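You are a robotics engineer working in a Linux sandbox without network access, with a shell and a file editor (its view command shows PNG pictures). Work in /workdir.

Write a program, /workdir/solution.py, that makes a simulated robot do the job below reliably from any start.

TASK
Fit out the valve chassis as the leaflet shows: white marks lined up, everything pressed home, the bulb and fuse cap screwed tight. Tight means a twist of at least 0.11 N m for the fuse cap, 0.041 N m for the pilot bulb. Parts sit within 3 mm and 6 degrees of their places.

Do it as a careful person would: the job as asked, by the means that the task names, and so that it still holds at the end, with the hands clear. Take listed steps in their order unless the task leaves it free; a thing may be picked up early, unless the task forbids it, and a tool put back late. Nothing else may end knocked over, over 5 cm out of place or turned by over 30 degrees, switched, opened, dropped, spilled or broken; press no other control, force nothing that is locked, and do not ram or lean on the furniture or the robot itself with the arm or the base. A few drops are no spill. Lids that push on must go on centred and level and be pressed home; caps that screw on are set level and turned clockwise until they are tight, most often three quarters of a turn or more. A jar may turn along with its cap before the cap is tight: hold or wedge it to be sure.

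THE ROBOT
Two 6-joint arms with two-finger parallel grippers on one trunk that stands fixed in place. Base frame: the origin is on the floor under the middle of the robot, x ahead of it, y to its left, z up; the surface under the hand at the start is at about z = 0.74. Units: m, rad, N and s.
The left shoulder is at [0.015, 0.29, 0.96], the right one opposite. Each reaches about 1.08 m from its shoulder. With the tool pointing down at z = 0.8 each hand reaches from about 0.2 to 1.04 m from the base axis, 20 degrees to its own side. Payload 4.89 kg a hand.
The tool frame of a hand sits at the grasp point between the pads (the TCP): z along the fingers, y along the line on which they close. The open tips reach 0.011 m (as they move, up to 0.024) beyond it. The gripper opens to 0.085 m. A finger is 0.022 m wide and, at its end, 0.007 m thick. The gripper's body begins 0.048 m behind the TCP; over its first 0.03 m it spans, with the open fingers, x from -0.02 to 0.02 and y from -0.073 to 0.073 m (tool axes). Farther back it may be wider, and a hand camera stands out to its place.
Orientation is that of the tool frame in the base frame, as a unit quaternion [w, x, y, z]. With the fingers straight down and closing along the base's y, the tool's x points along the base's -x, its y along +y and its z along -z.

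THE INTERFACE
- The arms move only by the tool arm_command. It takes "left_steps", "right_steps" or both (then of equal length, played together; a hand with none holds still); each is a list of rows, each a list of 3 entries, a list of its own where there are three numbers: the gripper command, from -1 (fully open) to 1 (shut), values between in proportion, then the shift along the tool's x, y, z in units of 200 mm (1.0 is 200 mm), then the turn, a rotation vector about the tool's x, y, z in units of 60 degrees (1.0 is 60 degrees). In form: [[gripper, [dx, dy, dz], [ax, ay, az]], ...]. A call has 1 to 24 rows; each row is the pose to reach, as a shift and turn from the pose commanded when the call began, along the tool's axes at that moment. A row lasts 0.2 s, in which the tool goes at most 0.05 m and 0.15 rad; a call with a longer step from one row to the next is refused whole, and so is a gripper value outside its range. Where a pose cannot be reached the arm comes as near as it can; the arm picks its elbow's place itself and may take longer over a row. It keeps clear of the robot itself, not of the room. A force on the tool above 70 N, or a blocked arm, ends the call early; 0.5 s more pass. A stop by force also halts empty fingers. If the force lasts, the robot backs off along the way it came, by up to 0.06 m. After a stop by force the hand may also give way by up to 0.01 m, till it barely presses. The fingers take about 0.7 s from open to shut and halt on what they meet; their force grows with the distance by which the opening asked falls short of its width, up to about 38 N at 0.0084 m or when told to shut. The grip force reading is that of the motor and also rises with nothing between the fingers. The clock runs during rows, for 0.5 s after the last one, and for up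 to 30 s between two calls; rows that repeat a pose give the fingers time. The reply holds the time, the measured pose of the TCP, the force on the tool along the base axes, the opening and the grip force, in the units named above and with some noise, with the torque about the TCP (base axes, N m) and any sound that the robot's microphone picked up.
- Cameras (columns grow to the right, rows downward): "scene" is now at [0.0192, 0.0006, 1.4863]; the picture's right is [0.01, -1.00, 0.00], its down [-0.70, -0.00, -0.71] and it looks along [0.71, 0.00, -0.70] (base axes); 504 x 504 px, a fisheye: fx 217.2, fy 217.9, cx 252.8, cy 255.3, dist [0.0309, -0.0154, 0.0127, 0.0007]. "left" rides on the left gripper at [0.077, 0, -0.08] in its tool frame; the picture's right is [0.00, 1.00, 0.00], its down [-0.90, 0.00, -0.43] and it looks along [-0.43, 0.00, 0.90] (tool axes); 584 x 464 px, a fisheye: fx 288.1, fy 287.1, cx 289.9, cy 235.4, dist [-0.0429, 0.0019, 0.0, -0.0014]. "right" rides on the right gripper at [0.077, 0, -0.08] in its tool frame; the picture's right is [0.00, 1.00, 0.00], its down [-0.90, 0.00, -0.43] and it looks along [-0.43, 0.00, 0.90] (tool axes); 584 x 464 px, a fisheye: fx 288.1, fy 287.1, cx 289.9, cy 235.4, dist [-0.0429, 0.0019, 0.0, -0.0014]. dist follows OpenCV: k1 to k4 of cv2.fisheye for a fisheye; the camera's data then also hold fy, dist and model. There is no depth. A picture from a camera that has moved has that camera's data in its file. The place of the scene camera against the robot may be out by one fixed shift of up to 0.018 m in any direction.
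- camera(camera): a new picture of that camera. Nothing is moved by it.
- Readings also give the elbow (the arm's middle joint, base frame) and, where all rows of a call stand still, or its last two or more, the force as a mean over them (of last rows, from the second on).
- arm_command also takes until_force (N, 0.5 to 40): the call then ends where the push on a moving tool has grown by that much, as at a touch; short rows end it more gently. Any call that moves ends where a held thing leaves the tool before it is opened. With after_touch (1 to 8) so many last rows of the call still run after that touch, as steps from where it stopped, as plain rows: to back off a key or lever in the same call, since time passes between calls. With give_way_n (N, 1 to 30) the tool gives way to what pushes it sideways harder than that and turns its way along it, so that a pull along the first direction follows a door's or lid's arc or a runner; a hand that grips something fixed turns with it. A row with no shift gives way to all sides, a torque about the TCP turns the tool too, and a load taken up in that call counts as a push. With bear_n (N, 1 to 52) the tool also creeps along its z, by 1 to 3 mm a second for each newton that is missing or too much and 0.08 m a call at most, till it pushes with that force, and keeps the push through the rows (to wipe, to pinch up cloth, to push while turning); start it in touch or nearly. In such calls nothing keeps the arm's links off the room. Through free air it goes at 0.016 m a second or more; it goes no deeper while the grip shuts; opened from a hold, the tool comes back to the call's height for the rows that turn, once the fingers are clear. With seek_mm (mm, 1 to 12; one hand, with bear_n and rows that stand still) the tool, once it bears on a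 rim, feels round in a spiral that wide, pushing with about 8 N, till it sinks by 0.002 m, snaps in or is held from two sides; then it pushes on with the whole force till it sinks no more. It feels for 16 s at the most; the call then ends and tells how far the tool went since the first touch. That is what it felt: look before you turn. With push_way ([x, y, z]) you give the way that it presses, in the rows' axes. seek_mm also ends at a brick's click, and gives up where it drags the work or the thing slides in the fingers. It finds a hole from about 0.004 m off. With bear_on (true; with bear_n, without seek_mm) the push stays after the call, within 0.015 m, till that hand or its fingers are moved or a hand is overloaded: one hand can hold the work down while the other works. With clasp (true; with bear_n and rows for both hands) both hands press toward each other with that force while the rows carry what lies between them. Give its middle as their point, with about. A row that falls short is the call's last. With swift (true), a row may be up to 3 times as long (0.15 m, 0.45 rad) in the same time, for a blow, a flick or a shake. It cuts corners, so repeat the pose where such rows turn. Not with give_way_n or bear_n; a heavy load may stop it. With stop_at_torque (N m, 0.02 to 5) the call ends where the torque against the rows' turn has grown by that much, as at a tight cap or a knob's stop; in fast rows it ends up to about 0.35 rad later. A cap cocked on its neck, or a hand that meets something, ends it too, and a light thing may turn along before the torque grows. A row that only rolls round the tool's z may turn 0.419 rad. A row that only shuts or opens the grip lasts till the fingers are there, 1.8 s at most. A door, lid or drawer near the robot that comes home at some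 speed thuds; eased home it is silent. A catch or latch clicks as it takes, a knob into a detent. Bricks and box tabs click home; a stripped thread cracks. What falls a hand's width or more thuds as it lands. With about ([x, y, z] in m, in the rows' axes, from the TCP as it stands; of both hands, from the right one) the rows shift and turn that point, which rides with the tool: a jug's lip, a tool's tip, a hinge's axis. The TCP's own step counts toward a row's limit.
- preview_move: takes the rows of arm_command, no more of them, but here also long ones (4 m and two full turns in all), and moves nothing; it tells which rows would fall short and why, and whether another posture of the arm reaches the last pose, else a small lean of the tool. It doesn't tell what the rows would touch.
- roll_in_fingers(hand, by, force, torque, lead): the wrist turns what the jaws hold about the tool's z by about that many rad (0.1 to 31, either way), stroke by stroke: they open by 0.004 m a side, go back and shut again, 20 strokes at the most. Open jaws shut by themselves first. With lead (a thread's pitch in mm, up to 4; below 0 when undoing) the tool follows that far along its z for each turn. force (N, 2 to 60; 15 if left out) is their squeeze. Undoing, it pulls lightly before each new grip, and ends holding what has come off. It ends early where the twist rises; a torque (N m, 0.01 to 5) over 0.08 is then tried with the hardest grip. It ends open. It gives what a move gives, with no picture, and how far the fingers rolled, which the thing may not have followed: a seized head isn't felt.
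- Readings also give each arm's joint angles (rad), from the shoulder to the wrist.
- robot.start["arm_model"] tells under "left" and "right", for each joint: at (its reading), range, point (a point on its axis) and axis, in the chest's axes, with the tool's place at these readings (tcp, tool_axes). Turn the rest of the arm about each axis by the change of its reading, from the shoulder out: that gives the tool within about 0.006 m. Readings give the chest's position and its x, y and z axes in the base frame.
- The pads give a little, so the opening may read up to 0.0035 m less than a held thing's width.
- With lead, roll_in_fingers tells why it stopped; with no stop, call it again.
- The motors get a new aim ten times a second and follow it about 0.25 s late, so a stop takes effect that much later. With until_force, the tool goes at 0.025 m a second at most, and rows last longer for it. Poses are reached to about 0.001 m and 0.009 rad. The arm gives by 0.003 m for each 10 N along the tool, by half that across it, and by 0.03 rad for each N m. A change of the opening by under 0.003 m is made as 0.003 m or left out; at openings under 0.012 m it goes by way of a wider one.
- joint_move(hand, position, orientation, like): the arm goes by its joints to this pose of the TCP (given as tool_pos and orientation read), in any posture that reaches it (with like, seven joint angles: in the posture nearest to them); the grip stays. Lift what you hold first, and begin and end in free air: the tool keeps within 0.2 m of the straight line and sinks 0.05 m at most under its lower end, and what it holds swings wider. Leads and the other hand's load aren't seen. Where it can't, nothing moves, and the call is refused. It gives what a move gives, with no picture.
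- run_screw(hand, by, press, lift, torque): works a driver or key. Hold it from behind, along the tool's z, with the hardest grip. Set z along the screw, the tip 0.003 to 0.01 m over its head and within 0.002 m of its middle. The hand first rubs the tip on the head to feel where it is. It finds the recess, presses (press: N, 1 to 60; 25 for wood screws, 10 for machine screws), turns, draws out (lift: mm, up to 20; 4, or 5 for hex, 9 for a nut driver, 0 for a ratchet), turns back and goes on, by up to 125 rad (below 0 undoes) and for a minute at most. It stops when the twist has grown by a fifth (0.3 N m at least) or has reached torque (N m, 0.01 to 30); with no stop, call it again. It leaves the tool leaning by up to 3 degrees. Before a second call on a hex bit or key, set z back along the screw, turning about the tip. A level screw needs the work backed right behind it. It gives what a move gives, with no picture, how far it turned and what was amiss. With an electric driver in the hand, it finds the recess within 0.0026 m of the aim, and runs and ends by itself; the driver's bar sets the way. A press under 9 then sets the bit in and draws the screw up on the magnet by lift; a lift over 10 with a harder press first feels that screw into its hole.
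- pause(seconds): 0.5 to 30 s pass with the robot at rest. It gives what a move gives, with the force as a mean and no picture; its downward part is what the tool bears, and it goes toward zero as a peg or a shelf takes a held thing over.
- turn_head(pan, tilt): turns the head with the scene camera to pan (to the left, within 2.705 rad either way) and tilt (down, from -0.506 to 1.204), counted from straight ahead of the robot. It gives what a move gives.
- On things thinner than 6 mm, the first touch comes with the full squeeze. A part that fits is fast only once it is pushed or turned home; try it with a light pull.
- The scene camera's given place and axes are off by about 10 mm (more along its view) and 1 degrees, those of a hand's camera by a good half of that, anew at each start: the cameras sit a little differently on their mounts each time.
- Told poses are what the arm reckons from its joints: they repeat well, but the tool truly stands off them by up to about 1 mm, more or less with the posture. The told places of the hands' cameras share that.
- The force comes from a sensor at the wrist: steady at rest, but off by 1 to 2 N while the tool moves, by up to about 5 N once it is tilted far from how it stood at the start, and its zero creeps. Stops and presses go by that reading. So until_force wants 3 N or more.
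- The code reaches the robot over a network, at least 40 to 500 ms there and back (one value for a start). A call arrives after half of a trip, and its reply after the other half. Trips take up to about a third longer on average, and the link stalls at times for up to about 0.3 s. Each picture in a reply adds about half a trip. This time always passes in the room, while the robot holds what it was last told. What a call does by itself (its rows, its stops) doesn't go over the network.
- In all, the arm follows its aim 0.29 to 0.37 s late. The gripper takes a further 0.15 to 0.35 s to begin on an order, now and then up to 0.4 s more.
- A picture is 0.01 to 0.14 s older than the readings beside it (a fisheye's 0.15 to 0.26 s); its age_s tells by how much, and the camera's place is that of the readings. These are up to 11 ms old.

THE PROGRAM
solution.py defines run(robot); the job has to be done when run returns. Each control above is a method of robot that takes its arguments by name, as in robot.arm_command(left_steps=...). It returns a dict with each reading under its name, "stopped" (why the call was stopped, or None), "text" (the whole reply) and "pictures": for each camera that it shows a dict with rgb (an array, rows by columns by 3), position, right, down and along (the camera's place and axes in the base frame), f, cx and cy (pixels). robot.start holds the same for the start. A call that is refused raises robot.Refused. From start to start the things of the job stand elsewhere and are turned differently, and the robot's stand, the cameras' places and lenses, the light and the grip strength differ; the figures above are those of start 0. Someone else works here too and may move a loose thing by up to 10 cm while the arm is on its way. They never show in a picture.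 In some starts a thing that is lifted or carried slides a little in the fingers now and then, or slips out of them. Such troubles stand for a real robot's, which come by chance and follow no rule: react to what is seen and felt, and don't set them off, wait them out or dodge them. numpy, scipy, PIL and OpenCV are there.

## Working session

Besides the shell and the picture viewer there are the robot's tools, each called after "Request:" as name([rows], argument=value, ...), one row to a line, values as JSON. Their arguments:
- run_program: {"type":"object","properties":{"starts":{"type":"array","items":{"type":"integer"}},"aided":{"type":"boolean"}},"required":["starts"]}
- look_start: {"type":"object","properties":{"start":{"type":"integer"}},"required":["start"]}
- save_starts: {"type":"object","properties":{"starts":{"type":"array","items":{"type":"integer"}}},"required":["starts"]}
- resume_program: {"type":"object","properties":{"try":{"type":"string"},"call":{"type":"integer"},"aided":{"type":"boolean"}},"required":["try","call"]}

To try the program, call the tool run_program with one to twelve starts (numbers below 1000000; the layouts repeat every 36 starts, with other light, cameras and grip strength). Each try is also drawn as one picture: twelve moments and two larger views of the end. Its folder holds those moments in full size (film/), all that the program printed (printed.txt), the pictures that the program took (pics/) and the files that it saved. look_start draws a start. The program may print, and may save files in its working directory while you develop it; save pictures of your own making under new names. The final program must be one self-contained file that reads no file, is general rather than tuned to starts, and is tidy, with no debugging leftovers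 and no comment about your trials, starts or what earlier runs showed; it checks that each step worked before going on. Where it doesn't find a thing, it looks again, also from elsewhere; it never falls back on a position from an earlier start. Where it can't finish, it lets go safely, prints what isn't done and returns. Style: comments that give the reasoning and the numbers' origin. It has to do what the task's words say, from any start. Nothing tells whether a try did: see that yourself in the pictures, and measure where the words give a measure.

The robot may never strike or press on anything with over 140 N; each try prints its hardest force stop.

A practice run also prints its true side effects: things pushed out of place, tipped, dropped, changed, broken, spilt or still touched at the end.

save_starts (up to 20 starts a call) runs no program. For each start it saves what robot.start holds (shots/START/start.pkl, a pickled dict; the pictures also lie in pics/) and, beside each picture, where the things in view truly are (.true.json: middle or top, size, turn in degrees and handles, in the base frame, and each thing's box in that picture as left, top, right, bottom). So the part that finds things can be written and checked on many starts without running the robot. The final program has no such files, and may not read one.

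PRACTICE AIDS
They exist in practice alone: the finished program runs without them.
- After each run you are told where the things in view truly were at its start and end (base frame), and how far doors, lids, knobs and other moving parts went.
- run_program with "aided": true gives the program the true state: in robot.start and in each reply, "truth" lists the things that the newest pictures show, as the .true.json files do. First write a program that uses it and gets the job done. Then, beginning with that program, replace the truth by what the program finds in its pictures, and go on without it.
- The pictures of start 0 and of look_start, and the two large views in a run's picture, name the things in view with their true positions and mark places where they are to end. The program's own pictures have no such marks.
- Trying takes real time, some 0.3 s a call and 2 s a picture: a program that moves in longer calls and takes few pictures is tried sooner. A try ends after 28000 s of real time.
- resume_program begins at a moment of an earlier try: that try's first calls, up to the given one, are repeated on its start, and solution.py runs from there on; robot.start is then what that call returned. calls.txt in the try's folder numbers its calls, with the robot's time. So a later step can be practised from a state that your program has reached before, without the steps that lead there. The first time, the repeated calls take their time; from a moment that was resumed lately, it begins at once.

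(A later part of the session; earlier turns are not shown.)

```bash
cd /workdir; cat solution.py; cat dev/harness.py; cat dev/core.py
```

```text
import sys; sys.path.insert(0,'/workdir/dev')
from harness import *
def tell(c,h,tag,out=log):
    out(tag,'h%.1f'%(c.height(h)*1000 if h.part else 0),'F',h.force.round(1),'Mz %.3f'%h.torque[2],'w%.1f'%(h.opening*1000),[l[:200] for l in c.reply['text'].split('\n') if l.startswith(('heard','the '))])
def truth(c,h,p):
    c.look(h); return [(t['centre'],t['yaw'],t['tilt'],t['foot_top_z']) for t in c.robot.seen if norm(np.array(t['centre'][:2])-p[:2])<0.02 and 'chassis' not in t['name']]
def touch_top(c,h,p):
    c.set_jaws(h,0); T=h.aim.copy(); T[:2,3]=p[:2]-T[:2,2]*0.024; c.glide(h,T,hold=2); c.glide(h,pose(-Z*0.06)@T,step=0.002,until_force=4); z=(h.tool[2,3]+h.tool[2,2]*0.024-0.74)*1000; c.glide(h,T,step=0.02); return z
def run(robot):
    c=begin(robot); c.survey(); dump('state',c); say('survey',c.robot.t,len(c.loose),short(c.chassis.T))
    for i in {3:[16,17,18],2:[12,14],4:[13,15]}[start_number()]:
        name,at=JOB[i]; seat=c.seat_of(name,at); finals=c.final_costs(name,seat); kind=KINDS[name]
        h=c.pick_up(name,finals); h,roll=c.make_ready(h,seat,finals); dump('state',c); tool=c.bring_over(h,at,roll); say(name,h.name,'lean %.0f'%np.degrees(lean_of(inv(h.grip))),short(h.grip),'F',h.force)
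        for k in range(7):
            off=level(k*60*DEG)*0.0011*(k>0); c.glide(h,pose(off+Z*(kind.touch-kind.home+3)*MM)@tool,hold=1); c.glide(h,pose(off-Z*0.006)@tool,step=0.001,until_force=4)
            if c.height(h)<(kind.touch-kind.home-1.5)*MM: break
        tell(c,h,'touch%d'%k,say)
        if kind.torque:
            p=h.part
            for k in range(10):
                q=c.reply[h.name+'_joint angles'][-1]; r=c.reply=robot.roll_in_fingers(hand=h.name,by=2.0 if k else 1.0,force=15,torque=kind.torque*1.3,lead=1.0); h.read(r); h.aim=h.tool
                say('roll',q,r[h.name+'_joint angles'][-1],'t%.1f'%r['time'],'h%.1f'%(c.height(h)*1000),brief(r,[])[:400])
                if r['stopped'] or 'tight' in r['text']: break
                if k>1: c.roll_to(h,h.aim@spin(Z,(q-r[h.name+'_joint angles'][-1]))) if False else None
            h.asked=h.opening
        else:
            prof=[]
            for k in range(14):
                c.glide(h,pose(-Z*0.0015)@h.aim,hold=1); prof.append('%.1f:%.0f%s'%(c.height(h)*1000,h.force[2],'S'*('snap' in c.reply['text'])))
                if h.force[2]>(28 if name!='fuse' else 14) or 'snap' in c.reply['text']: break
            say(*prof); h.asked=h.opening+2*SEAT_PLAY
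        p=h.part; p.T=seat; h.part=None; c.wanted[name]-=1; c.set_jaws(h,h.asked); c.stay(h,2); c.withdraw(h); c.things.append(p)
        say('top %.1f'%touch_top(c,h,seat[:3,3]),truth(c,h,seat[:3,3]),seat[:2,3],c.robot.t)
        v=c.look_at({h:p.T[:3,3]+[0,0,length_of(name)+0.01]},0.13,side=unit(Z-2*X)); dump('fitted',(v,c.things,c.robot.seen)); dump('state',c)
"""Dev: wraps src with logging. log.txt = calls, rec/*.pkl = recorded arguments of perception functions."""
import sys, os, time, pickle, traceback, io
sys.path.insert(0,'/workdir/dev')
import core
from core import *
LOG=None; T0=time.time(); N=[0]; CELL=[None]; PICS={}
def log(*a):
    global LOG
    LOG=LOG or open('log.txt','w',buffering=1); print(*a,file=LOG)
def say(*a): log(*a); print(*a)
def brief(r,hs):
    o=''
    for h in hs:
        if h+'_tool_pos' in r: o+=' %s p%s F%s M%s w%.1f g%.0f'%(h[0],(np.array(r[h+'_tool_pos'])*1000).round(1).tolist(),np.round(r[h+'_wrist_force'],1).tolist(),np.round(r[h+'_wrist_torque'],3).tolist(),r[h+'_width']*1000,r[h+'_grip_force'])
    x=[l for l in r['text'].split('\n') if not l.startswith(('time','left_','right_','chest','head pan','stopped in')) and 'joints allow' not in l and l.strip()]
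    return o+(' STOP '+r['stopped'][:110] if r.get('stopped') else '')+(' '+str(x)[:260] if x else '')
class Proxy:
    def __init__(s,robot): s.r=robot; s.start=robot.start; s.Refused=robot.Refused; s.truth={}; s.t=0
    def __getattr__(s,name):
        f=getattr(s.r,name)
        def g(**k):
            r=f(**k); N[0]+=1; s.t=r.get('time',s.t)
            if name=='camera':
                log(N[0],'camera',k['camera']); s.seen=r.get('truth')
                for x in s.seen or []: s.truth[x['name'],tuple(x['centre'])]=x
                p=r['pictures'][k['camera']]; PICS[id(p['rgb'])]=N[0]
            else:
                hs=[h for h in SIDE if h+'_steps' in k or k.get('hand')==h] or list(SIDE)
                log(N[0],'t%.1f'%s.t,len(k.get(hs[0]+'_steps',[])),{a:b for a,b in k.items() if not a.endswith('_steps')} or '',brief(r,hs))
            return r
        return g
class Pick(pickle.Pickler):
    def persistent_id(s,o):
        if isinstance(o,Proxy): return ('robot',)
        if isinstance(o,Shape):
            for n,v in SHAPES.items():
                if v is o: return ('shape',n)
            return ('solids',o.solids)
        if isinstance(o,np.ndarray) and o.dtype==np.uint8 and o.ndim==3: return ('jpg',cv2.imencode('.jpg',o,[cv2.IMWRITE_JPEG_QUALITY,97,cv2.IMWRITE_JPEG_SAMPLING_FACTOR,cv2.IMWRITE_JPEG_SAMPLING_FACTOR_444])[1].tobytes())
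class Unpick(pickle.Unpickler):
    def persistent_load(s,p):
        return None if p[0]=='robot' else SHAPES[p[1]] if p[0]=='shape' else Shape(*p[1]) if p[0]=='solids' else cv2.imdecode(np.frombuffer(p[1],np.uint8),1)
def dump(tag,o):
    os.makedirs('rec',exist_ok=True)
    with open('rec/%04d_%s.pkl'%(N[0],tag),'wb') as f: Pick(f).dump(o)
def load(fn): return Unpick(open(fn,'rb')).load()
def short(v):
    if isinstance(v,Hand): return v.name
    if isinstance(v,Thing): return '%s%s'%(v.name,(v.middle*1000).round(1).tolist())
    if isinstance(v,np.ndarray) and v.shape==(4,4): return '<%s z%s>'%((v[:3,3]*1000).round(1).tolist(),v[:3,2].round(3).tolist())
    if isinstance(v,np.ndarray): return str(v.round(2).tolist()) if v.size<7 else '..'
    if isinstance(v,(float,np.floating)): return '%.3g'%v
    if isinstance(v,(tuple,list)): return '('+' '.join(map(short,v))+')' if len(v)<6 else '..'
    return str(v) if isinstance(v,(str,int,bool,type(None))) else '..'
def watch(owner,name,record=False):
    f=getattr(owner,name)
    def g(*a,**k):
        t=time.process_time()
        if record: dump(name,(a,k,getattr(CELL[0].robot,'seen',None)))
        try: r=f(*a,**k)
        except Trouble as e: log('#',name,'TROUBLE',e); raise
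        log('#',name,' '.join(short(x) for x in a if isinstance(x,(Hand,Thing,str))),'->',short(r),'cpu %.1f'%(time.process_time()-t)); return r
    setattr(owner,name,g)
def instrument():
    for n in ('grip_in','calibrate','hole_contrast'): watch(core,n,True)
    watch(core,'mark_in')
    for n in ('refresh','located'): watch(Fitter,n,True)
    for n in ('survey','pick_up','plan_pick','meeting','hand_over','make_ready','final_costs','route','show','plan_hand_over'): watch(Fitter,n)
    f=Fitter.find_missing
    def fm(s,sights,near=None):
        if near is None: dump('find_missing',(s,[x.view for x in sights]))
        n=len(s.loose); f(s,sights,near); log('# found',*[short(p) for p in s.loose[n:]])
    Fitter.find_missing=fm
def begin(robot,state=None):
    instrument(); p=Proxy(robot)
    if state:
        c=load(state); c.robot=p; N[0]=int(os.path.basename(state)[:4])
    else: c=Fitter(p)
    CELL[0]=c; return c
def start_number(): return int(os.getcwd().split('start')[-1])
"""Dev: load src/*.py into this namespace, plus drawing helpers."""
import glob as _g, pickle, json, time, sys
for _f in sorted(_g.glob('/workdir/src/[0-9]*.py')): exec(compile(open(_f).read(),_f,'exec'))
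np.set_printoptions(suppress=True,linewidth=200,precision=3)
def save(fn,rgb): cv2.imwrite(fn,np.ascontiguousarray(rgb[...,::-1]))
def tile(ims,n):
    ims=list(ims)
    while len(ims)%n: ims.append(ims[0]*0)
    return np.vstack([np.hstack(ims[i:i+n]) for i in range(0,len(ims),n)])
MOUNT0=pose([0.077,0,-0.08],np.array([[0,1,0],[-0.9025,0,-0.4307],[-0.4307,0,0.9025]]).T); MOUNT0[:3,:3]=turn(turn_of(MOUNT0))
CAL0={'left':np.array([-0.0047,0.0004,0.0029,-0.0112,0.002,0.0024]),'right':np.array([0.0077,0.003,-0.011,0.0008,0.0045,0.0075])}
def mount(x): return pose(MOUNT0[:3,3]+x[:3],turn(x[3:6])@MOUNT0[:3,:3])
def oldview(p,x=np.zeros(6)):
    h=p['hand']; body=[Thing('hand',gripper(p['w'][k]),p['T'][k]) for k in SIDE]
    v=View(p,h,p['T'][h],mount(x),body); v.p=p; return v
def draw(v,things,zoom=2,hide=(),step=0.002,centre=None,size=None,gain=1.0,vis=True):
    im=np.clip(cv2.resize(v.rgb,None,fx=zoom,fy=zoom,interpolation=cv2.INTER_CUBIC).astype(float)*gain,0,255).astype(np.uint8)
    for t in things:
        eye=(inv(t.T)@v.camera)[:3,3]; P=place(t.T,np.vstack([s.outline(eye,step)[0] for s in t.shape.solids]))
        if vis: P=P[unhidden(v.camera[:3,3],P,things,hide)]
        uv=np.rint((v.pixels(place(inv(v.camera),P))+0.5)*zoom-0.5).astype(int)
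        ok=(uv>=0).all(1)&(uv[:,0]<im.shape[1])&(uv[:,1]<im.shape[0]); im[uv[ok,1],uv[ok,0]]=(0,255,0)
    if centre is not None:
        c=(v.pixels(place(inv(v.camera),np.array([centre])))[0]*zoom).astype(int); w,h=size
        im=np.pad(im,((h,h),(w,w),(0,0))); c=np.clip(c,0,[im.shape[1]-2*w,im.shape[0]-2*h]); im=im[c[1]+h-h//2:c[1]+2*h-h//2,c[0]+w-w//2:c[0]+2*w-w//2]
    return im
X0=np.array([-5.217,0.912,3.809,-7.931,3.313,1.719,6.843,2.866,-11.157,0.536,7.803,6.857])*1e-3
def view0(p): return oldview(p,X0[:6] if p['hand']=='left' else X0[6:])
def plane(v,o,ex,ey,w,h,res,tick=0.01):
    a,b=np.meshgrid((np.arange(w)-w/2)*res,(np.arange(h)-h/2)*res); P=np.asarray(o)+a[...,None]*ex+b[...,None]*ey
    im=v.sample(v.pixels((P-v.camera[:3,3])@v.camera[:3,:3])).astype(np.uint8)
    for k in range(-60,61):
        x=int(w/2+k*tick/res); y=int(h/2+k*tick/res); n=10 if k%5==0 else 4
        if 0<=x<w: im[:n,x]=im[-n:,x]=im[h//2-n//2:h//2+n//2,x]=(255,255,0)
        if 0<=y<h: im[y,:n]=im[y,-n:]=im[y,w//2-n//2:w//2+n//2]=(255,255,0)
    return im
```

```bash
cd /workdir; cat src/10_geometry.py src/20_robot_model.py src/30_things.py
```

```text
import itertools
from collections import Counter
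from functools import cached_property, lru_cache
from typing import NamedTuple

import cv2
import numpy as np
from scipy import ndimage
from scipy.spatial.transform import Rotation
from scipy.stats import qmc

MM = 0.001
DEG = np.pi / 180
X, Y, Z = np.eye(3)
CORNERS = np.array(list(itertools.product((-1, 1), repeat=3)))
ROLLS = np.arange(0, 360, 15) * DEG
RANDOM = np.random.default_rng(0)


# ---------------------------------------------------------------- geometry
# Poses are 4 x 4 matrices. These helpers also take whole stacks of them.

def norm(v):
    return np.linalg.norm(v, axis=-1)


def unit(v):
    v = np.asarray(v, float)
    return v / np.maximum(norm(v), 1e-12)[..., None]


def turn(vector):
    """Rotation matrix of a rotation vector."""
    vector = np.array(vector, float)
    return Rotation.from_rotvec(vector.reshape(-1, 3)).as_matrix().reshape(vector.shape[:-1] + (3, 3))


def turn_of(T):
    """Rotation vector of a pose or a rotation matrix."""
    R = T[..., :3, :3]
    return Rotation.from_matrix(R.reshape(-1, 3, 3)).as_rotvec().reshape(R.shape[:-1])


def pose(p=(0, 0, 0), R=np.eye(3)):
    p = np.asarray(p, float)
    T = np.zeros(np.broadcast_shapes(p.shape[:-1], R.shape[:-2]) + (4, 4))
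    T[..., :3, :3], T[..., :3, 3], T[..., 3, 3] = R, p, 1
    return T


def spin(axis, angle):
    return pose(R=turn(np.multiply.outer(angle, axis)))


def nudge(x):
    """Pose from six numbers: a shift and a rotation vector."""
    return pose(x[..., :3], turn(x[..., 3:6]))


def inv(T):
    return np.linalg.inv(T)


def place(T, points):
    """Points (n, 3) carried by the pose or poses T."""
    return points @ np.swapaxes(T[..., :3, :3], -1, -2) + T[..., None, :3, 3]


def axes(z, x):
    """Rotation with this z axis and its x axis as near to x as can be."""
    z = unit(z)
    x = unit(x - z * np.sum(z * x, -1, keepdims=True))
    z = np.broadcast_to(z, x.shape)
    return np.stack([x, np.cross(z, x), z], -1)


def level(heading):
    return np.stack([np.cos(heading), np.sin(heading), np.zeros_like(heading)], -1)


def grid(*values):
    """All combinations of the values, one flat array for each."""
    return [g.ravel() for g in np.meshgrid(*values, indexing="ij")]


def angle_between(a, b):
    return np.arccos(np.clip(np.sum(unit(a) * unit(b), -1), -1, 1))


def between(a, b, shares):
    """Poses on the straight way from a to b."""
    step = inv(a) @ b
    return a @ pose(np.outer(shares, step[:3, 3]), turn(np.outer(shares, turn_of(step))))


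def wrap(angle):
    return (angle + np.pi) % (2 * np.pi) - np.pi


# ---------------------------------------------------------------- shapes
# One description of each thing serves to find it, to measure it and to keep clear of it.

class Solid(NamedTuple):
    """A box, or (with radii at its lower and upper end) a cone frustum about its z."""
    colour: str
    T: np.ndarray
    half: np.ndarray
    radii: tuple = None
    rims: tuple = (True, True)  # whether the edges round each end show; a box may lack its upright ones

    def radius(self, z):
        return np.mean(self.radii) + (self.radii[1] - self.radii[0]) * z / (2 * self.half[2])

    def gap(self, points):
        """Signed distance of the points from the surface."""
        p = (points - self.T[:3, 3]) @ self.T[:3, :3]
        if self.radii:
            h = self.half[2]
            d = np.stack([np.hypot(p[..., 0], p[..., 1]) - self.radius(np.clip(p[..., 2], -h, h)),
                          np.abs(p[..., 2]) - h], -1)
        else:
            d = np.abs(p) - self.half
        return norm(np.maximum(d, 0)) + np.minimum(d.max(-1), 0)

    def hit(self, eye, rays, grow):
        """Distance along each ray to the solid, grown by that much; infinite where it misses."""
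        o, d = (eye - self.T[:3, 3]) @ self.T[:3, :3], rays @ self.T[:3, :3]
        d = np.where(np.abs(d) < 1e-9, 1e-9, d)
        half = np.maximum(self.half + grow, 0)
        ends = np.stack([(-half - o) / d, (half - o) / d])
        near, far = ends.min(0).max(1), ends.max(0).min(1)
        if self.radii:
            a, b = np.sum(d[:, :2] ** 2, 1), d[:, :2] @ o[:2]
            root = b * b - a * (o[:2] @ o[:2] - max(min(self.radii) + grow, 0) ** 2)
            chord = np.sqrt(np.maximum(root, 0))
            near, far = np.maximum(near, (-b - chord) / a), np.minimum(far, (-b + chord) / a)
        return np.where((near < far) & (near > 0), near, np.inf)

    def faces(self):
        """Areas of the side and the two ends, or of the box's six faces."""
        x, y, z = self.half
        if self.radii:
            r0, r1 = self.radii
            return np.pi * np.array([(r0 + r1) * np.hypot(2 * z, r1 - r0), r0 * r0, r1 * r1])
        return 4 * np.repeat([y * z, x * z, x * y], 2)

    def on_face(self, face, u, v):
        """Points and normals on a face, for u and v between 0 and 1."""
        if not self.radii:
            normal = np.eye(3)[face // 2] * (1 if face % 2 else -1) + np.zeros((len(u), 1))
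            p = np.insert(np.stack([2 * u - 1, 2 * v - 1], 1), face // 2, 0, 1)
            p = (p + normal) * self.half
        elif face == 0:
            z, out = (2 * v - 1) * self.half[2], level(2 * np.pi * u)
            p = out * self.radius(z)[:, None] + np.outer(z, Z)
            normal = unit(out * 2 * self.half[2] + Z * (self.radii[0] - self.radii[1]))
        else:
            normal = Z * (1 if face == 2 else -1) + np.zeros((len(u), 1))
            p = level(2 * np.pi * u) * np.sqrt(v)[:, None] * self.radii[face - 1] + normal * self.half[2]
        return place(self.T, p), normal @ self.T[:3, :3].T

    def outline(self, eye, step):
        """Points and tangents along the edges and, seen from eye, along the limbs."""
        def spaced(length, least):
            n = max(least, int(length / step))
            return (np.arange(n) + 0.5) / n

        lines, found = [], []
        if self.radii:
            o, h = (eye - self.T[:3, 3]) @ self.T[:3, :3], self.half[2]
            for r, z, shows in zip(self.radii, (-h, h), self.rims):
                if shows:
                    out = level(2 * np.pi * spaced(2 * np.pi * r, 12))
                    found.append((out * r + Z * z, np.cross(Z, out)))
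            cosine = self.radius(o[2]) / np.hypot(o[0], o[1])
            if abs(cosine) < 1 and h > 0.5 * MM:
                for side in (-1, 1):
                    out = level(np.arctan2(o[1], o[0]) + side * np.arccos(cosine))
                    lines.append((out * self.radii[0] - Z * h, out * self.radii[1] + Z * h))
        else:
            lines = [(a * self.half, b * self.half) for a, b in itertools.combinations(CORNERS, 2)
                     if np.sum(a != b) == 1 and norm((a - b) * self.half) > 2.5 * MM
                     and (all(self.rims) or a[2] == b[2])]
        for a, b in lines:
            along = spaced(norm(b - a), 2)[:, None]
            found.append((a + along * (b - a), unit(b - a) + 0 * along))
        if not found:
            return np.zeros((0, 3)), np.zeros((0, 3))
        points, tangents = map(np.vstack, zip(*found))
        return place(self.T, points), tangents @ self.T[:3, :3].T


def box(colour, xs, ys, zs, T=np.eye(4)):
    """A box between these limits, in mm."""
    limits = np.array([xs, ys, zs]) * MM
    return Solid(colour, T @ pose(limits.mean(1)), np.ptp(limits, axis=1) / 2)


def rod(colour, zs, radius, at=(0, 0), top_radius=None, rims=(True, True)):
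    """An upright cylinder or frustum, in mm."""
    radii = (radius * MM, (top_radius or radius) * MM)
    half = np.array([max(radii), max(radii), (zs[1] - zs[0]) * MM / 2])
    return Solid(colour, pose(np.array([*at, np.mean(zs)]) * MM), half, radii, rims)


def lathe(colour, *profile):
    """Frustums through the (z, radius) points of a smooth profile, in mm."""
    last = len(profile) - 2
    return [rod(colour, (a[0], b[0]), a[1], top_radius=b[1], rims=(i == 0, i == last))
            for i, (a, b) in enumerate(zip(profile, profile[1:]))]


def bar(a, b, half_x, half_y):
    """A box from point a to point b, in mm, with its x near the frame's."""
    a, b = np.array(a, float), np.array(b, float)
    return box("robot", (-half_x, half_x), (-half_y, half_y), (0, norm(b - a)), pose(a * MM, axes(b - a, X)))


class Shape:
    def __init__(self, *solids):
        self.solids = solids
        self.centres = np.array([s.T[:3, 3] for s in solids])
        self.sizes = np.array([norm(s.half) for s in solids])
        corners = np.array([place(s.T, s.half * CORNERS) for s in solids])
        self.lows, self.highs = corners.min(1), corners.max(1)

    def gap(self, points, within):
        """Distance of each point from the shape, or `within` if that is less."""
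        gaps = np.full(points.shape[:-1], float(within))
        near = np.all((points > self.lows.min(0) - within) & (points < self.highs.max(0) + within), -1)
        if near.any():
            p = points[near]
            close = np.all((self.highs > p.min(0) - within) & (self.lows < p.max(0) + within), 1)
            gaps[near] = np.min([gaps[near]] + [s.gap(p) for s in itertools.compress(self.solids, close)], 0)
        return gaps

    @cached_property
    def hull(self):
        """Points on the edges and faces: enough of them to test for contact."""
        edges = np.vstack([s.outline(Y, 6 * MM)[0] for s in self.solids])
        return np.vstack([edges[self.gap(edges, MM) > -0.2 * MM], self.skin[0][:int(self.skin[3] / (15 * MM) ** 2)]])

    def hits(self, eye, rays, grow=0.0):
        """For each solid: the rays that pass near it and their distances to it."""
        for solid, centre, size in zip(self.solids, self.centres, self.sizes + abs(grow)):
            d = centre - eye
            cone = np.sqrt(d @ d - size * size) if d @ d > size * size else -np.inf
            near = np.flatnonzero(rays @ d.astype(rays.dtype) > cone)
            if len(near):
                yield solid, near, solid.hit(eye, rays[near], grow)

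    @cached_property
    def skin(self):
        """Evenly spread points of the outer surface: places, normals, colours, and their whole area.

        They come from a Halton sequence, so that the first few hundred are evenly spread too."""
        faces = [(s, f) for s in self.solids for f in range(len(s.faces()))]
        bounds = np.cumsum(np.concatenate([[0]] + [s.faces() for s in self.solids]))
        u, v = qmc.Halton(2, scramble=False).random(3000).T
        v = v * bounds[-1]
        points, normals, colours = np.zeros((len(u), 3)), np.zeros((len(u), 3)), np.zeros(len(u), int)
        for (solid, face), low, high in zip(faces, bounds, bounds[1:]):
            on = (v >= low) & (v < high)
            points[on], normals[on] = solid.on_face(face, u[on], (v[on] - low) / (high - low))
            colours[on] = COLOUR[solid.colour]
        outer = self.gap(points + normals * 0.05 * MM, MM) > 0
        return (points[outer].astype(np.float32), normals[outer].astype(np.float32), colours[outer],
                bounds[-1] * outer.mean())


class Thing:
    """A shape at a pose in the room."""

    def __init__(self, name, shape, T):
        self.name, self.shape, self.T = name, shape, T
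        self.marked = False  # whether its white mark or its hole has been seen, so that it's known which way it points

    @property
    def middle(self):
        return place(self.T, (self.shape.lows.min(0) + self.shape.highs.max(0))[None] / 2)[0]

    def gap(self, points, within):
        return self.shape.gap((points - self.T[:3, 3]) @ self.T[:3, :3], within)

    def hits(self, eye, rays, grow=0.0):
        R = self.T[:3, :3]
        return self.shape.hits((eye - self.T[:3, 3]) @ R, rays @ R.astype(rays.dtype), grow)


# ---------------------------------------------------------------- the robot's body
# Link lengths and joint ranges are those of robot.start["arm_model"]; the ranges are narrowed
# so that the elbow and the wrist stay clear of their stretched (singular) postures.

SIDE = {"left": 1, "right": -1}
OTHER = {"left": "right", "right": "left"}
UPPER_ARM, FOREARM, WRIST_OFFSET, WRIST, HAND = 0.425, 0.392, 0.134, 0.100, 0.242
JOINT_LOW = np.array([-1.5, -1.0, 0.30, -0.3, 0.25, -2.93])
JOINT_HIGH = np.array([1.5, 1.75, 2.65, 4.6, 2.75, 2.93])
FULL_OPENING = 0.085


def shoulder(hand):
    return np.array([0.06, 0.42 * SIDE[hand], 0.96])


def forward(hand, q):
    """Tool pose at the joint angles q, and the ends of the arm's links as (a, b, radius)."""
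    s = SIDE[hand]
    swing, lift, elbow, pitch, yaw, roll = np.moveaxis(q, -1, 0)[..., None]
    out = level(-s * swing[..., 0])
    inward = -s * np.cross(Z, out)
    slope = lift + elbow - pitch
    ahead, down = out * np.cos(slope) - Z * np.sin(slope), -Z * np.cos(slope) - out * np.sin(slope)
    knee = shoulder(hand) + UPPER_ARM * (np.sin(lift) * out + np.cos(lift) * Z)
    cuff = knee + FOREARM * (np.sin(lift + elbow) * out + np.cos(lift + elbow) * Z)
    bend = cuff + WRIST_OFFSET * inward
    wrist = bend + WRIST * ahead
    z = down * np.sin(yaw) + inward * np.cos(yaw)
    x = -ahead * np.cos(roll) + s * np.cross(z, ahead) * np.sin(roll)
    links = [(shoulder(hand) + 0.138 * inward, knee + 0.138 * inward, 0.06),
             (knee - 0.02 * inward, knee + 0.16 * inward, 0.065), (knee, cuff, 0.048),
             (cuff - 0.02 * inward, bend, 0.048), (bend - 0.02 * ahead, wrist, 0.048),
             (wrist - 0.02 * z, wrist + 0.085 * z, 0.046)]
    return pose(wrist + HAND * z, axes(z, x)), links


def inverse(hand, T):
    """Joint angles, elbow up, for the tool poses T; NaN where the arm can't take them."""
    s, z = SIDE[hand], T[..., :3, 2]
    wrist = T[..., :3, 3] - HAND * z - shoulder(hand)
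    with np.errstate(invalid="ignore", divide="ignore"):
        heading = np.arctan2(wrist[..., 1], wrist[..., 0]) + s * np.arcsin(WRIST_OFFSET / norm(wrist[..., :2]))
        out = level(heading)
        yaw = np.arccos(np.clip(np.sum(z * -s * np.cross(Z, out), -1), -1, 1))
        slope = np.arctan2(-np.sum(z * out, -1), -z[..., 2])
        ahead = out * np.cos(slope)[..., None] - Z * np.sin(slope)[..., None]
        r, h = np.sum((wrist - WRIST * ahead) * out, -1), (wrist - WRIST * ahead)[..., 2]
        elbow = np.arccos((r * r + h * h - UPPER_ARM ** 2 - FOREARM ** 2) / (2 * UPPER_ARM * FOREARM))
        lift = np.arctan2(r, h) - np.arctan2(FOREARM * np.sin(elbow), UPPER_ARM + FOREARM * np.cos(elbow))
        x = T[..., :3, 0]
        roll = s * np.arctan2(np.sum(np.cross(ahead, x) * z, -1), -np.sum(ahead * x, -1))
        return np.stack([-s * heading, lift, elbow, lift + elbow - slope, yaw, roll], -1)


def room_in_joints(q):
    """How far the joint nearest to a limit is from it; negative beyond it or out of reach."""
    return np.nan_to_num(np.minimum(q - JOINT_LOW, JOINT_HIGH - q).min(-1), nan=-1.0)


def tip_reach(opening):
    """How far the finger tips stand beyond the TCP: they swing on 57.5 mm links (11 to 24 mm)."""
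    return np.sqrt(0.0575 ** 2 - (0.037 - (FULL_OPENING - opening) / 2) ** 2) - 0.033


@lru_cache(maxsize=None)
def hand_shape(opening_mm):
    """The gripper in its tool frame, from the task's figures and from side views of it."""
    y, tip = opening_mm / 2, tip_reach(opening_mm * MM) / MM
    swing = np.arcsin((y - 5.5) / 57.5)
    crank = np.array([30.6 + 31.5 * np.cos(0.57 - swing), -83.5 + 31.5 * np.sin(0.57 - swing)])
    solids = [box("robot", (-19, 19), (-38, 38), (-100, -75)), box("robot", (-19, 19), (-18, 18), (-75, -56)),
              rod("robot", (-160, -96), 39), box("robot", (-52, -26), (-16, 16), (-116, -80)),
              bar((35, 0, -117), (72, 0, -100), 6, 8), bar((89, 0, -107), (77, 0, -80), 15, 15)]
    for s in (-1, 1):
        solids += [box("robot", (-11, 11), (s * y, s * (y + 7.5)), (tip - 38, tip)),
                   bar((0, s * (y + 6), tip - 20), (0, s * (y + 9), tip - 46), 11, 4.5),
                   bar((0, s * (y + 2), tip - 42), (0, s * (y + 31), tip - 53), 13.5, 6),
                   bar((0, s * 13, -78), (0, s * (y + 7), tip - 42), 19.5, 6),
                   bar((0, s * (y + 25), tip - 49), (0, s * crank[0], crank[1] - 4), 13.5, 6.5),
                   bar((0, s * 30, -84), (0, s * crank[0], crank[1]), 13.5, 7)]
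    return Shape(*solids)


def gripper(opening):
    return hand_shape(int(round(np.clip(opening, 0, FULL_OPENING) / MM)))


# ---------------------------------------------------------------- the things of the job
# Sizes in mm, measured in close pictures. A part's frame has its origin at the end that goes
# in first, z along the part and -y toward its white mark.

BENCH_TOP = 0.74
DECK, SOCKET_TOP = 40, 54.5


def plug(colour, radius, top):
    return [rod("pins", (2, 14), 9.3, rims=(False, False)), rod(colour, (0, 14), 3.9, rims=(True, False)),
            rod(colour, (14, top), radius)]


def rounded(colour, half, radius, zs):
    """A square prism with rounded upright edges."""
    flat = half - radius
    return [box(colour, (-x, x), (-y, y), zs)._replace(rims=(False, False)) for x, y in ((half, flat), (flat, half))] + [
        rod(colour, zs, radius, at, rims=(False, False)) for at in itertools.product((-flat, flat), repeat=2)]


SHAPES = {
    "rectifier": Shape(*plug("red", 16, 30), *lathe("glass", (30, 14), (47, 16.8), (64, 19.5), (72, 18), (84, 13)),
                       *lathe("mirror", (84, 13), (96, 12), (103, 5))),
    "capacitor": Shape(*plug("black", 15.5, 26), rod("blue", (26, 83), 16), rod("mirror", (83, 84), 14)),
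    "output valve": Shape(*plug("black", 16, 30), rod("glass", (30, 86), 14.5),
                          *lathe("mirror", (86, 14.5), (92.5, 10.5), (95, 3))),
    "small valve": Shape(*plug("yellow", 14.5, 30), rod("glass", (30, 67), 13),
                         *lathe("mirror", (67, 13), (73.5, 9.5), (76, 3))),
    "coil": Shape(*plug("black", 14, 20), *rounded("copper", 16, 4, (20, 76)),
                  *[box("label", (-x, x), (-y, y), (40, 58)) for x, y in ((12, 16.1), (16.1, 12))]),
    "can": Shape(rod("dark", (0, 0.3), 18), rod("silver", (0.3, 80.7), 19), rod("mirror", (80.7, 81), 18),
                 rod("dark", (81, 81.1), 5.5, rims=(False, True))),
    "bulb": Shape(rod("brass", (0, 8), 4), *lathe("opal", (8, 6), (24, 6), (27, 4.5))),
    "fuse": Shape(rod("steel", (0, 32), 3)),
    "hood": Shape(rod("maroon", (0, 0.3), 8.5), rod("lacquer", (0.3, 3), 10.5), rod("lacquer", (3, 34), 10)),
    "fuse cap": Shape(rod("black", (0, 21), 10)),
    "small knob": Shape(rod("dark", (0, 0.2), 3.2), rod("brown", (0.2, 17.8), 12.5), rod("brass", (17.8, 18), 7.3)),
    "tuning knob": Shape(rod("dark", (0, 0.2), 3.2), rod("ivory", (0.2, 17.8), 16.7), rod("brass", (17.8, 18), 9.8)),
}

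# Places on the chassis: x to the right and y to the back of one who reads its labels.
PLAIN_SOCKETS = [(-62, 66), (0, 66), (62, 66), (124, 66), (-62, 0), (62, 0)]
SKIRTED_SOCKETS = [(-124, 0), (0, 0), (124, 0)]
FUSE_HOLDER, LAMP_HOLDER, SHAFTS = (-128, -66), (-68, -66), [(0, -66), (62, -66), (124, -66)]


def chassis_solids():
    yield box("side", (-166, 166), (-98, 98), (0, DECK - 0.5))
    yield box("deck", (-166, 166), (-98, 98), (DECK - 0.5, DECK))
    for x, y in PLAIN_SOCKETS + SKIRTED_SOCKETS:
        if (x, y) in SKIRTED_SOCKETS:
            yield rod("deck", (DECK, SOCKET_TOP - 2), 17, (x, y))
        yield rod("socket", (SOCKET_TOP - 2 if (x, y) in SKIRTED_SOCKETS else DECK, SOCKET_TOP), 17, (x, y))
        yield rod("black", (SOCKET_TOP, SOCKET_TOP + 0.1), 4.3, (x, y), rims=(False, True))
        yield box("paper", (x - 1.75, x + 1.75), (y - 16.9, y - 9.9), (SOCKET_TOP, SOCKET_TOP + 0.3))
    yield box("black", (-156, -92), (50, 75), (DECK, 94.5))
    yield box("yellow", (-143, -104), (37, 88), (48, 86))
    yield rod("black", (DECK, 61), 7, FUSE_HOLDER)
    yield rod("black", (DECK, 43), 11, LAMP_HOLDER)
    yield rod("steel", (43, 55.5), 8.2, LAMP_HOLDER)
    for at in SHAFTS:
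        yield rod("brass", (DECK, 42), 7, at)
        yield rod("steel", (42, 55.5), 2.7, at)


SHAPES["chassis"] = Shape(*chassis_solids())
SHAPES["rack"] = Shape(box("wood", (-93, 93), (-93, 93), (0, 20)),
                       *[rod("hole", (20, 20.1), 10.5, at, rims=(False, True))
                         for at in itertools.product((-62, 0, 62), repeat=2)])
SHAPES["board"] = Shape(box("wood", (-93, 93), (-93, 93), (0, 16)))
# An A3 sheet that leans back by 19 degrees on a like sheet; x points away from the reader. It is
# found by its face. After that its pixels are ignored, and it is given a wide berth.
SHAPES["leaflet"] = Shape(box("paper", (0, 1), (-210, 210), (0, 297), spin(Y, 19 * DEG)))
LEAFLET_STAND = Shape(*[box("room", (-8, 8), (-220, 220), (0, 307), pose(X * x * MM, turn(Y * lean * DEG)))
                        for x, lean in ((0, 19), (194, -19))], box("room", (10, 190), (-220, 220), (0, 20)))


def length_of(name):
    return max(s.T[2, 3] + s.half[2] for s in SHAPES[name].solids)


class Kind(NamedTuple):
    """How a part is held and where it ends, in mm; heights are those of its foot over the bench."""
    depths: tuple  # how far down from its top the finger tips go, to put it in
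    hold: float  # the length over which the pads should hold it
    touch: float  # height at which it meets its socket if it is off the middle
    home: float  # height when it is home
    pins: float = 0  # length of its pins; parts with pins are keyed and marked
    torque: float = 0  # N m at which a screwed part is tight
    hole: tuple = ()  # where only a hole tells its ends apart: a radius within it, and two round it


KINDS = {
    "rectifier": Kind((48, 44), 12, SOCKET_TOP, 41, pins=14),
    "capacitor": Kind((24, 17), 18, SOCKET_TOP, 41, pins=14),
    "output valve": Kind((30, 23), 18, SOCKET_TOP, 41, pins=14),
    "small valve": Kind((27, 21), 16, SOCKET_TOP, 41, pins=14),
    "coil": Kind((22, 15), 18, SOCKET_TOP, 41, pins=14),
    "can": Kind((22, 15), 18, SOCKET_TOP, DECK, hole=(4, 10, 15)),
    "bulb": Kind((14, 11), 8, 55.5, 47, torque=0.041),
    "fuse": Kind((9, 7), 8, 61, 42),
    "hood": Kind((18, 12), 12, 55.5, 43, hole=(4, 8, 10)),
    "fuse cap": Kind((12, 9), 9, 61, 54, torque=0.11, hole=(4, 7.5, 9)),
    "small knob": Kind((11, 8), 9, 55.5, 43, hole=(1.5, 4.5, 6)),
    "tuning knob": Kind((11, 8), 9, 55.5, 43, hole=(1.5, 4.5, 6)),
}

# The leaflet's steps, in its order.
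JOB = [("rectifier", (-62, 66)), ("capacitor", (0, 66)), ("output valve", (62, 66)), ("output valve", (124, 66)),
       *[("small valve", at) for at in SKIRTED_SOCKETS], ("coil", (-62, 0)), ("coil", (62, 0)),
       *[("can", at) for at in SKIRTED_SOCKETS], ("bulb", LAMP_HOLDER), ("fuse", FUSE_HOLDER),
       ("hood", LAMP_HOLDER), ("fuse cap", FUSE_HOLDER),
       ("small knob", SHAFTS[0]), ("small knob", SHAFTS[1]), ("tuning knob", SHAFTS[2])]
```

```bash
cd /workdir; cat src/60_moving.py src/70_grasps.py
```

```text
# ---------------------------------------------------------------- moving

class Trouble(Exception):
    """A step didn't work; the text says what was seen or felt."""


class Arm:
    """An arm at each of a stack of tool poses, as points and balls, to test its gaps."""

    def __init__(self, name, tools, opening, load=None, fine=True):
        self.tools, self.shapes = tools, [(gripper(opening), np.eye(4))] + ([load] if load else [])
        points = np.vstack([place(T, shape.hull if fine else shape.skin[0][:250]) for shape, T in self.shapes])
        self.points = place(tools, points)
        # Only the finger tips are known to a millimetre; farther back the hand gets up to 3 mm more.
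        self.padding = np.clip((-points[:, 2] - 10 * MM) / 10, 0, 3 * MM)
        q = inverse(name, tools)
        self.reached = room_in_joints(q) > -0.05
        links = forward(name, np.nan_to_num(q, nan=1.0))[1]
        self.balls = np.concatenate([np.linspace(a, b, n, axis=1) for (a, b, _), n in zip(links, BALLS)], 1)
        self.radii = np.repeat([radius for _, _, radius in links], BALLS)

    def gaps(self, things, within=0.02):
        """The gap to each thing (first axis) at each pose."""
        gaps = np.full((len(things) + 1, len(self.tools)), within)
        for points, radii in ((self.points, self.padding), (self.balls, self.radii)):
            low, high = points.min((0, 1)), points.max((0, 1))
            for row, thing in zip(gaps, things):
                size = norm(thing.shape.highs.max(0) - thing.shape.lows.min(0)) / 2
                if norm(np.clip(thing.middle, low, high) - thing.middle) < size + within + radii.max():
                    row[:] = np.minimum(row, (thing.gap(points, within + radii.max()) - radii).min(1))
        return np.where(self.reached, gaps, -1.0)

    def gap_to(self, other, within=0.02):
        """The gap to the other arm at each pair of poses."""
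        gap = (norm(self.balls[:, :, None] - other.balls[:, None]) - self.radii[:, None] - other.radii).min((1, 2))
        for a, b in ((self, other), (other, self)):
            for shape, T in a.shapes:
                frame = inv(a.tools @ T)
                gap = np.minimum(gap, shape.gap(place(frame, b.points), within).min(1))
                gap = np.minimum(gap, (shape.gap(place(frame, b.balls), 0.1) - b.radii).min(1))
        return gap


BALLS = (6, 3, 8, 3, 3, 4)  # along each link
ROW_SHIFT, ROW_TURN = 0.046, 0.138  # a row may go 0.05 m and 0.15 rad
GUARD = 6  # N: well over the 2 N by which the force reading wanders in a move
TRAVEL_GAP = 0.018


def first_good(order, test, most=300, batch=12):
    """The first index of that order that passes the test, which takes them by batches."""
    for start in range(0, min(len(order), most), batch):
        good = test(order[start:start + batch])
        if good.any():
            return order[start + good.argmax()]
    return None


def ranked(costs):
    return np.argsort(costs)[:np.isfinite(costs).sum()]


class Hand:
    def __init__(self, name, start):
        self.name, self.offset = name, np.zeros(3)  # offset: from this arm's reckoning to the common frame
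        self.read(start)
        self.aim, self.asked = self.tool, FULL_OPENING
        told = start["pictures"][name]
        self.mount = inv(self.tool) @ pose(told["position"], axes(told["along"], np.array(told["right"])))
        self.part, self.grip = None, None  # what it holds, and that thing's pose in the tool's frame
        self.way_out = None  # while it is in among things: the pose in free air that it came from
        self.rest = pose([0.48, 0.5 * SIDE[name], 1.02], axes(-Z, -X))

    def read(self, reply):
        w, *xyz = reply[self.name + "_orientation"]
        self.tool = pose(reply[self.name + "_tool_pos"] + self.offset, Rotation.from_quat([*xyz, w]).as_matrix())
        self.opening = reply[self.name + "_width"]
        self.force, self.torque = (np.array(reply[f"{self.name}_wrist_{k}"]) for k in ("force", "torque"))

    def at(self, tools, fine=False):
        """This arm as it is now, but at these tool poses."""
        if self.part:
            return Arm(self.name, tools, self.opening, (self.part.shape, self.grip), fine)
        return Arm(self.name, tools, max(self.opening, self.asked), None, fine)

    def body(self):
        """The hand and the arm as things that may hide others."""
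        links = forward(self.name, np.nan_to_num(inverse(self.name, self.tool), nan=1.0))[1]
        return [Thing("hand", gripper(self.opening), self.tool)] + [
            Thing("link", Shape(rod("robot", (-15, norm(b - a) / MM + 15), radius / MM)),
                  pose(a, axes(b - a, np.array([0.3, 0.5, 0.8])))) for a, b, radius in links]

    def strain(self, tools):
        """What it costs to go to these poses: a little for the way, more near the joints' limits."""
        q = inverse(self.name, tools)
        room = room_in_joints(q)
        way = np.abs(q - np.nan_to_num(inverse(self.name, self.aim))) @ [1, 1, 1, 1, 1, 0.5]
        return np.where(room > 0, 0.04 * way + np.maximum(1 - room / 0.2, 0) ** 2 / 2, np.inf)


class Mover:
    """Moves both arms among the things that it knows of."""

    def __init__(self, robot):
        self.robot, self.reply, self.halt = robot, robot.start, None
        self.hands = [Hand(name, robot.start) for name in SIDE]
        self.things = [ENDLESS_BENCH]
        self.doubtful = []  # places where things may no longer be as they were seen

    def other(self, hand):
        return self.hands[hand is self.hands[0]]

    def play(self, paths, hold=0, **options):
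        """Take each hand through its poses, one a row, and hold the last. False if the call was stopped."""
        paths = {hand: np.concatenate([path] + [path[-1:]] * hold) for hand, path in paths.items()}
        while len(next(iter(paths.values()))):
            rows = {hand: inv(hand.aim) @ path[:24] for hand, path in paths.items()}
            # A rotation vector jumps at half a turn, so a call ends before that.
            count = min(int(np.cumprod(norm(turn_of(r)) < 2.6).sum()) for r in rows.values())
            steps = {hand.name + "_steps": [[1 - 2 * hand.asked / FULL_OPENING, (T[:3, 3] / 0.2).round(6).tolist(),
                                             (turn_of(T) / (60 * DEG)).round(6).tolist()] for T in r[:count]]
                     for hand, r in rows.items()}
            self.reply = self.robot.arm_command(**steps, **options)
            for hand in self.hands:
                hand.read(self.reply)
            # Rows count from the commanded pose. Where the robot has changed that by itself, or has
            # had time to settle on it, the measured pose stands for it.
            self.halt = self.reply["stopped"] or ("out of reach" in self.reply["text"] and "a pose was out of reach")
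            settled = hold >= 2 and all(len(path) == count for path in paths.values())
            for hand, path in paths.items():
                hand.aim = hand.tool if self.halt or "bear_n" in options or settled else path[count - 1]
            self.notice_losses()
            if self.halt:
                return False
            paths = {hand: path[count:] for hand, path in paths.items()}
        return True

    def notice_losses(self):
        """Jaws that are told to shut do so once the part has left them; it takes them a moment."""
        for hand in self.hands:
            if hand.part and self.halt and "force" not in self.halt:
                hand.read(self.robot.pause(seconds=1.5))
            if hand.part and hand.opening < 1.5 * MM:
                name, hand.part = hand.part.name, None
                self.doubtful.append(place(hand.tool, hand.grip[None, :3, 3])[0])
                raise Trouble(f"the {name} left the {hand.name} hand")

    def glide(self, hand, goal, step=ROW_SHIFT, turn_step=ROW_TURN, **options):
        """Go straight to a pose."""
        way = inv(hand.aim) @ goal
        count = int(max(norm(way[:3, 3]) / step, norm(turn_of(way)) / turn_step)) + 1
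        return self.play({hand: between(hand.aim, goal, np.arange(1, count + 1) / count)}, **options)

    def stay(self, hand, rows=2, **options):
        return self.play({hand: hand.aim[None]}, hold=rows, **options)

    def set_jaws(self, hand, opening):
        hand.asked = float(np.clip(opening, 0, FULL_OPENING))
        self.stay(hand, 0)

    def leg(self, a, b, least):
        """Tool poses of both arms between two postures (2 x 6 joint angles), at most a row apart."""
        shares = np.linspace(0, 1, 41)
        for _ in range(2):
            tools = [forward(h.name, q0 + np.outer(shares, q1 - q0))[0] for h, q0, q1 in zip(self.hands, a, b)]
            ways = np.array([inv(T[:-1]) @ T[1:] for T in tools])
            rows = np.maximum(norm(ways[..., :3, 3]) / ROW_SHIFT, norm(turn_of(ways)) / ROW_TURN).max(0)
            done = np.concatenate([[0], np.cumsum(rows + 1e-9)])
            shares = np.interp(np.linspace(0, done[-1], int(done[-1] * least) + 2), done, shares)
        return tools

    def clearance(self, tools):
        left, right = (hand.at(T) for hand, T in zip(self.hands, tools))
        return np.min([*left.gaps(self.things), *right.gaps(self.things), left.gap_to(right)], 0)

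    def route(self, start, end):
        """Postures from start to end with a clear way from each to the next, or None."""
        def tools_at(q):
            return [forward(hand.name, angles[None])[0] for hand, angles in zip(self.hands, q)]

        def clear(a, b):
            gaps = self.clearance(self.leg(a, b, 1.5))
            # An end that lies nearer to something may keep that gap for the first few rows.
            ramp = 3 * MM * np.maximum(np.arange(len(gaps)) - 2, 0) - 1.5 * MM
            wanted = [ramp + (max(gap, 3 * MM) if q is start or q is end else 1.0)
                      for q, gap in ((a, gaps[0]), (b, gaps[-1]))]
            return np.all((gaps >= np.minimum(np.minimum(wanted[0], wanted[1][::-1]), TRAVEL_GAP))[int(a is start):])

        def shifted(q, shift):
            new = np.array([inverse(h.name, pose(shift * [1, SIDE[h.name], 1]) @ T[0])
                            for h, T in zip(self.hands, tools_at(q))])
            return np.where(room_in_joints(new)[:, None] > 0, new, q)

        def stops():
            rest = np.array([inverse(hand.name, hand.rest) for hand in self.hands])
            for shift in np.array([[0, 0, 0.07], [-0.03, 0.06, 0.1], [-0.1, 0.1, 0.15]]):
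                yield from (shifted(q, shift) for q in ((start + end) / 2, start, end))
                yield from (np.array([start[0], end[1]]), np.array([end[0], start[1]]))[:2 * (shift[0] == 0)]
            yield rest
            for _ in range(60):
                base = (start, end, (start + end) / 2)[RANDOM.integers(3)]
                q = base + RANDOM.random((2, 1)) ** 2 * (rest - base) + RANDOM.normal(0, 0.1, (2, 6))
                yield np.clip(q, JOINT_LOW, JOINT_HIGH)

        if clear(start, end):
            return [start, end]
        outs, ins = [], []
        for stop in stops():
            if self.clearance(tools_at(stop))[0] < TRAVEL_GAP:
                continue
            out, back = clear(start, stop), clear(stop, end)
            if out and back:
                return [start, stop, end]
            for a, b in [(stop, q) for q in ins[:4] if out] + [(q, stop) for q in outs[:4] if back]:
                if clear(a, b):
                    return [start, a, b, end]
            outs, ins = outs + [stop] * bool(out), ins + [stop] * bool(back)
        return None

    def travel(self, goals, hold=2):
        """Through free air to these tool poses; a hand without a goal goes to its resting place."""
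        goals = [goals.get(hand, hand.rest) for hand in self.hands]
        start = np.array([inverse(hand.name, hand.aim) for hand in self.hands])
        end = np.array([inverse(hand.name, T) for hand, T in zip(self.hands, goals)])
        postures = self.route(start, end) if np.isfinite([start, end]).all() else None
        if postures is None:
            raise Trouble("no clear way for the arms")
        # Each leg begins with the end of the one before: a row of rest, so that no corner is cut.
        paths = np.concatenate([self.leg(a, b, 1) for a, b in zip(postures, postures[1:])], 1)[:, 1:]
        if not self.play(dict(zip(self.hands, paths)), hold):
            raise Trouble("stopped on the way: " + self.halt)

    def look(self, hand):
        picture = self.robot.camera(camera=hand.name)["pictures"][hand.name]
        return self.view_of(hand, picture)

    def view_of(self, hand, picture):
        other = self.other(hand)
        return View(picture, hand.name, hand.tool, hand.mount, hand.body()[:1] + other.body(), other.tool)

    def vantage(self, hand, point, distance, side=Z, shun=(), things=None):
        """A tool pose whose camera sees the point, from near that side and not from the shunned places."""
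        slant, heading, roll, farther = grid(np.arange(5, 60, 15) * DEG, *[np.arange(12) * 30 * DEG] * 2, [1, 1.3, 1.7])
        away = level(heading) * np.sin(slant)[:, None] + np.outer(np.cos(slant), Z)
        eyes = point + away * distance * farther[:, None]
        # The fingers fill the picture's lower part, so the point is put 15 degrees above its middle.
        tools = pose(eyes, axes(-away, level(roll))) @ spin(X, -15 * DEG) @ inv(hand.mount)
        costs = hand.strain(tools) + angle_between(away, side) + 2 * np.log(farther)
        for eye in shun:
            costs += 4 * np.maximum(0.6 - angle_between(away, eye - point), 0)
        things = self.things if things is None else things

        def good(batch):
            return (hand.at(tools[batch]).gaps(self.things).min(0) > 0.015) & [
                unhidden(eye, point[None], things, [])[0] for eye in eyes[batch]]

        best = first_good(ranked(costs), good)
        return (np.inf, None) if best is None else (costs[best], tools[best])


# ---------------------------------------------------------------- grasps
# A grasp is the tool's pose in the part's frame. The jaws always close across the part's axis.

PAD_HALF_WIDTH, PAD_LENGTH = 0.011, 0.0375


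@lru_cache(maxsize=None)
def profile(name):
    """Places along the part, a millimetre apart, and its half width at each."""
    stations = np.arange(0.5 * MM, length_of(name), MM)
    radii = np.zeros(len(stations))
    for solid in SHAPES[name].solids:
        z = stations - solid.T[2, 3]
        radii = np.maximum(radii, (np.abs(z) <= solid.half[2]) * (solid.radius(z) if solid.radii else solid.half[0]))
    return stations, radii


def pinch(name, grasps, tips=None):
    """For each grasp: the width between the pads, and the length of the line along which they hold.

    tips: how far the finger tips stand beyond the grasps' origins, if not as at the part's usual width."""
    stations, radii = profile(name)
    p = place(inv(grasps), np.outer(stations, Z))
    depth = (tip_reach(2 * np.median(radii)) if tips is None else tips) - p[..., 2]
    inside = np.minimum(PAD_HALF_WIDTH - np.abs(p[..., 0]), np.minimum(depth, PAD_LENGTH - depth))
    radius = np.sqrt(np.maximum(radii ** 2 - np.minimum(inside, 0) ** 2, 0)).max(-1)
    # The pads give by over a millimetre, so they also hold what is that much thinner. Pins are no handle.
    holding = (inside > MM) & (radii > radius[..., None] - 1.3 * MM) & (stations > KINDS[name].pins * MM)
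    return 2 * radius, holding.sum(-1) * MM


def shakiness(name, grasps):
    """What a grasp costs for holding the part over less than the wanted length."""
    held = pinch(name, grasps)[1] / (KINDS[name].hold * MM)
    return np.where(held > 0.35, 2.5 * np.maximum(1 - held, 0) ** 2, np.inf)


def lean_of(grasps):
    return angle_between(grasps[..., :3, 2], -Z)


class Grasps:
    """The usable grasps of one kind of part, all from its +x side; turning them about its axis gives the rest."""

    def __init__(self, name):
        kind, length = KINDS[name], length_of(name)
        # The pads may overhang a short part's end, to leave the more of it to the other hand.
        stations = np.arange(-5 * MM, length + 6 * MM, 2 * MM) if length < 0.04 else np.arange(2 * MM, length, 5 * MM)
        bites = np.unique(np.round(np.array([2, 4.5, 7, 10, 14, 19]).clip(0, profile(name)[1].max() / MM + 8))) * MM
        lean, station, bite, flip = grid(np.arange(30, 151, 15) * DEG, stations, bites, [1, -1])
        # Along the axis, and nearly so, the depth alone matters: from the top, and from the foot.
        depths = np.array(kind.depths) * MM
        tops = grid(np.array([0, 10, 20, 30, 40]) * DEG, length - depths + 3 * MM, [3 * MM], [1, -1])
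        feet = grid(np.array([180, 165]) * DEG, depths + kind.pins * MM - 3 * MM, [3 * MM], [1, -1])
        lean, station, bite, flip = np.concatenate([tops, feet, [lean, station, bite, flip]], 1)
        z = -np.outer(np.sin(lean), X) - np.outer(np.cos(lean), Z)
        at_tips = pose(np.outer(station, Z) + z * bite[:, None], axes(z, np.cross(np.outer(flip, Y), z)))
        width = pinch(name, at_tips, 0.0)[0]
        tools = at_tips @ pose(np.outer(-tip_reach(width), Z))
        # Where the hand is: the stretch of the axis that it keeps the other hand from, and whether the part fits in.
        palm, (low, high) = np.zeros(len(tools)), np.zeros((2, len(tools)))
        for w in np.unique(np.round(width / (2 * MM))):
            rows = np.round(width / (2 * MM)) == w
            points = place(tools[rows], gripper(2 * w * MM + 4 * MM).hull)
            palm[rows] = SHAPES[name].gap(points, 0.01).min(1)
            near = norm(points[..., :2]) < w * MM + 0.016
            low[rows], high[rows] = np.where(near, points[..., 2], 1).min(1), np.where(near, points[..., 2], -1).max(1)
        # Off its middle, a part's weight twists it in the jaws; a shallow bite lets it squirt out.
        cost = (shakiness(name, tools) + 5 * np.abs(station - length / 2) * np.sin(lean)
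                + 0.6 * np.maximum(1 - bite / (9 * MM), 0) * (np.sin(lean) > 0.7))
        keep = np.isfinite(cost) & (palm > 0)
        self.tools, self.width, self.cost, self.low, self.high = (a[keep] for a in (tools, width, cost, low, high))
        self.final = (np.arange(len(tools)) < len(tops[0]))[keep]
        self.rolls = np.arange(0, 360, 90 if name == "coil" else 15) * DEG

    def all_round(self, rows):
        """These rows at every roll: the grasps, and the row of each."""
        row, roll = grid(np.flatnonzero(rows), self.rolls)
        return spin(Z, roll) @ self.tools[row], row


grasps_of = lru_cache(maxsize=None)(Grasps)
```

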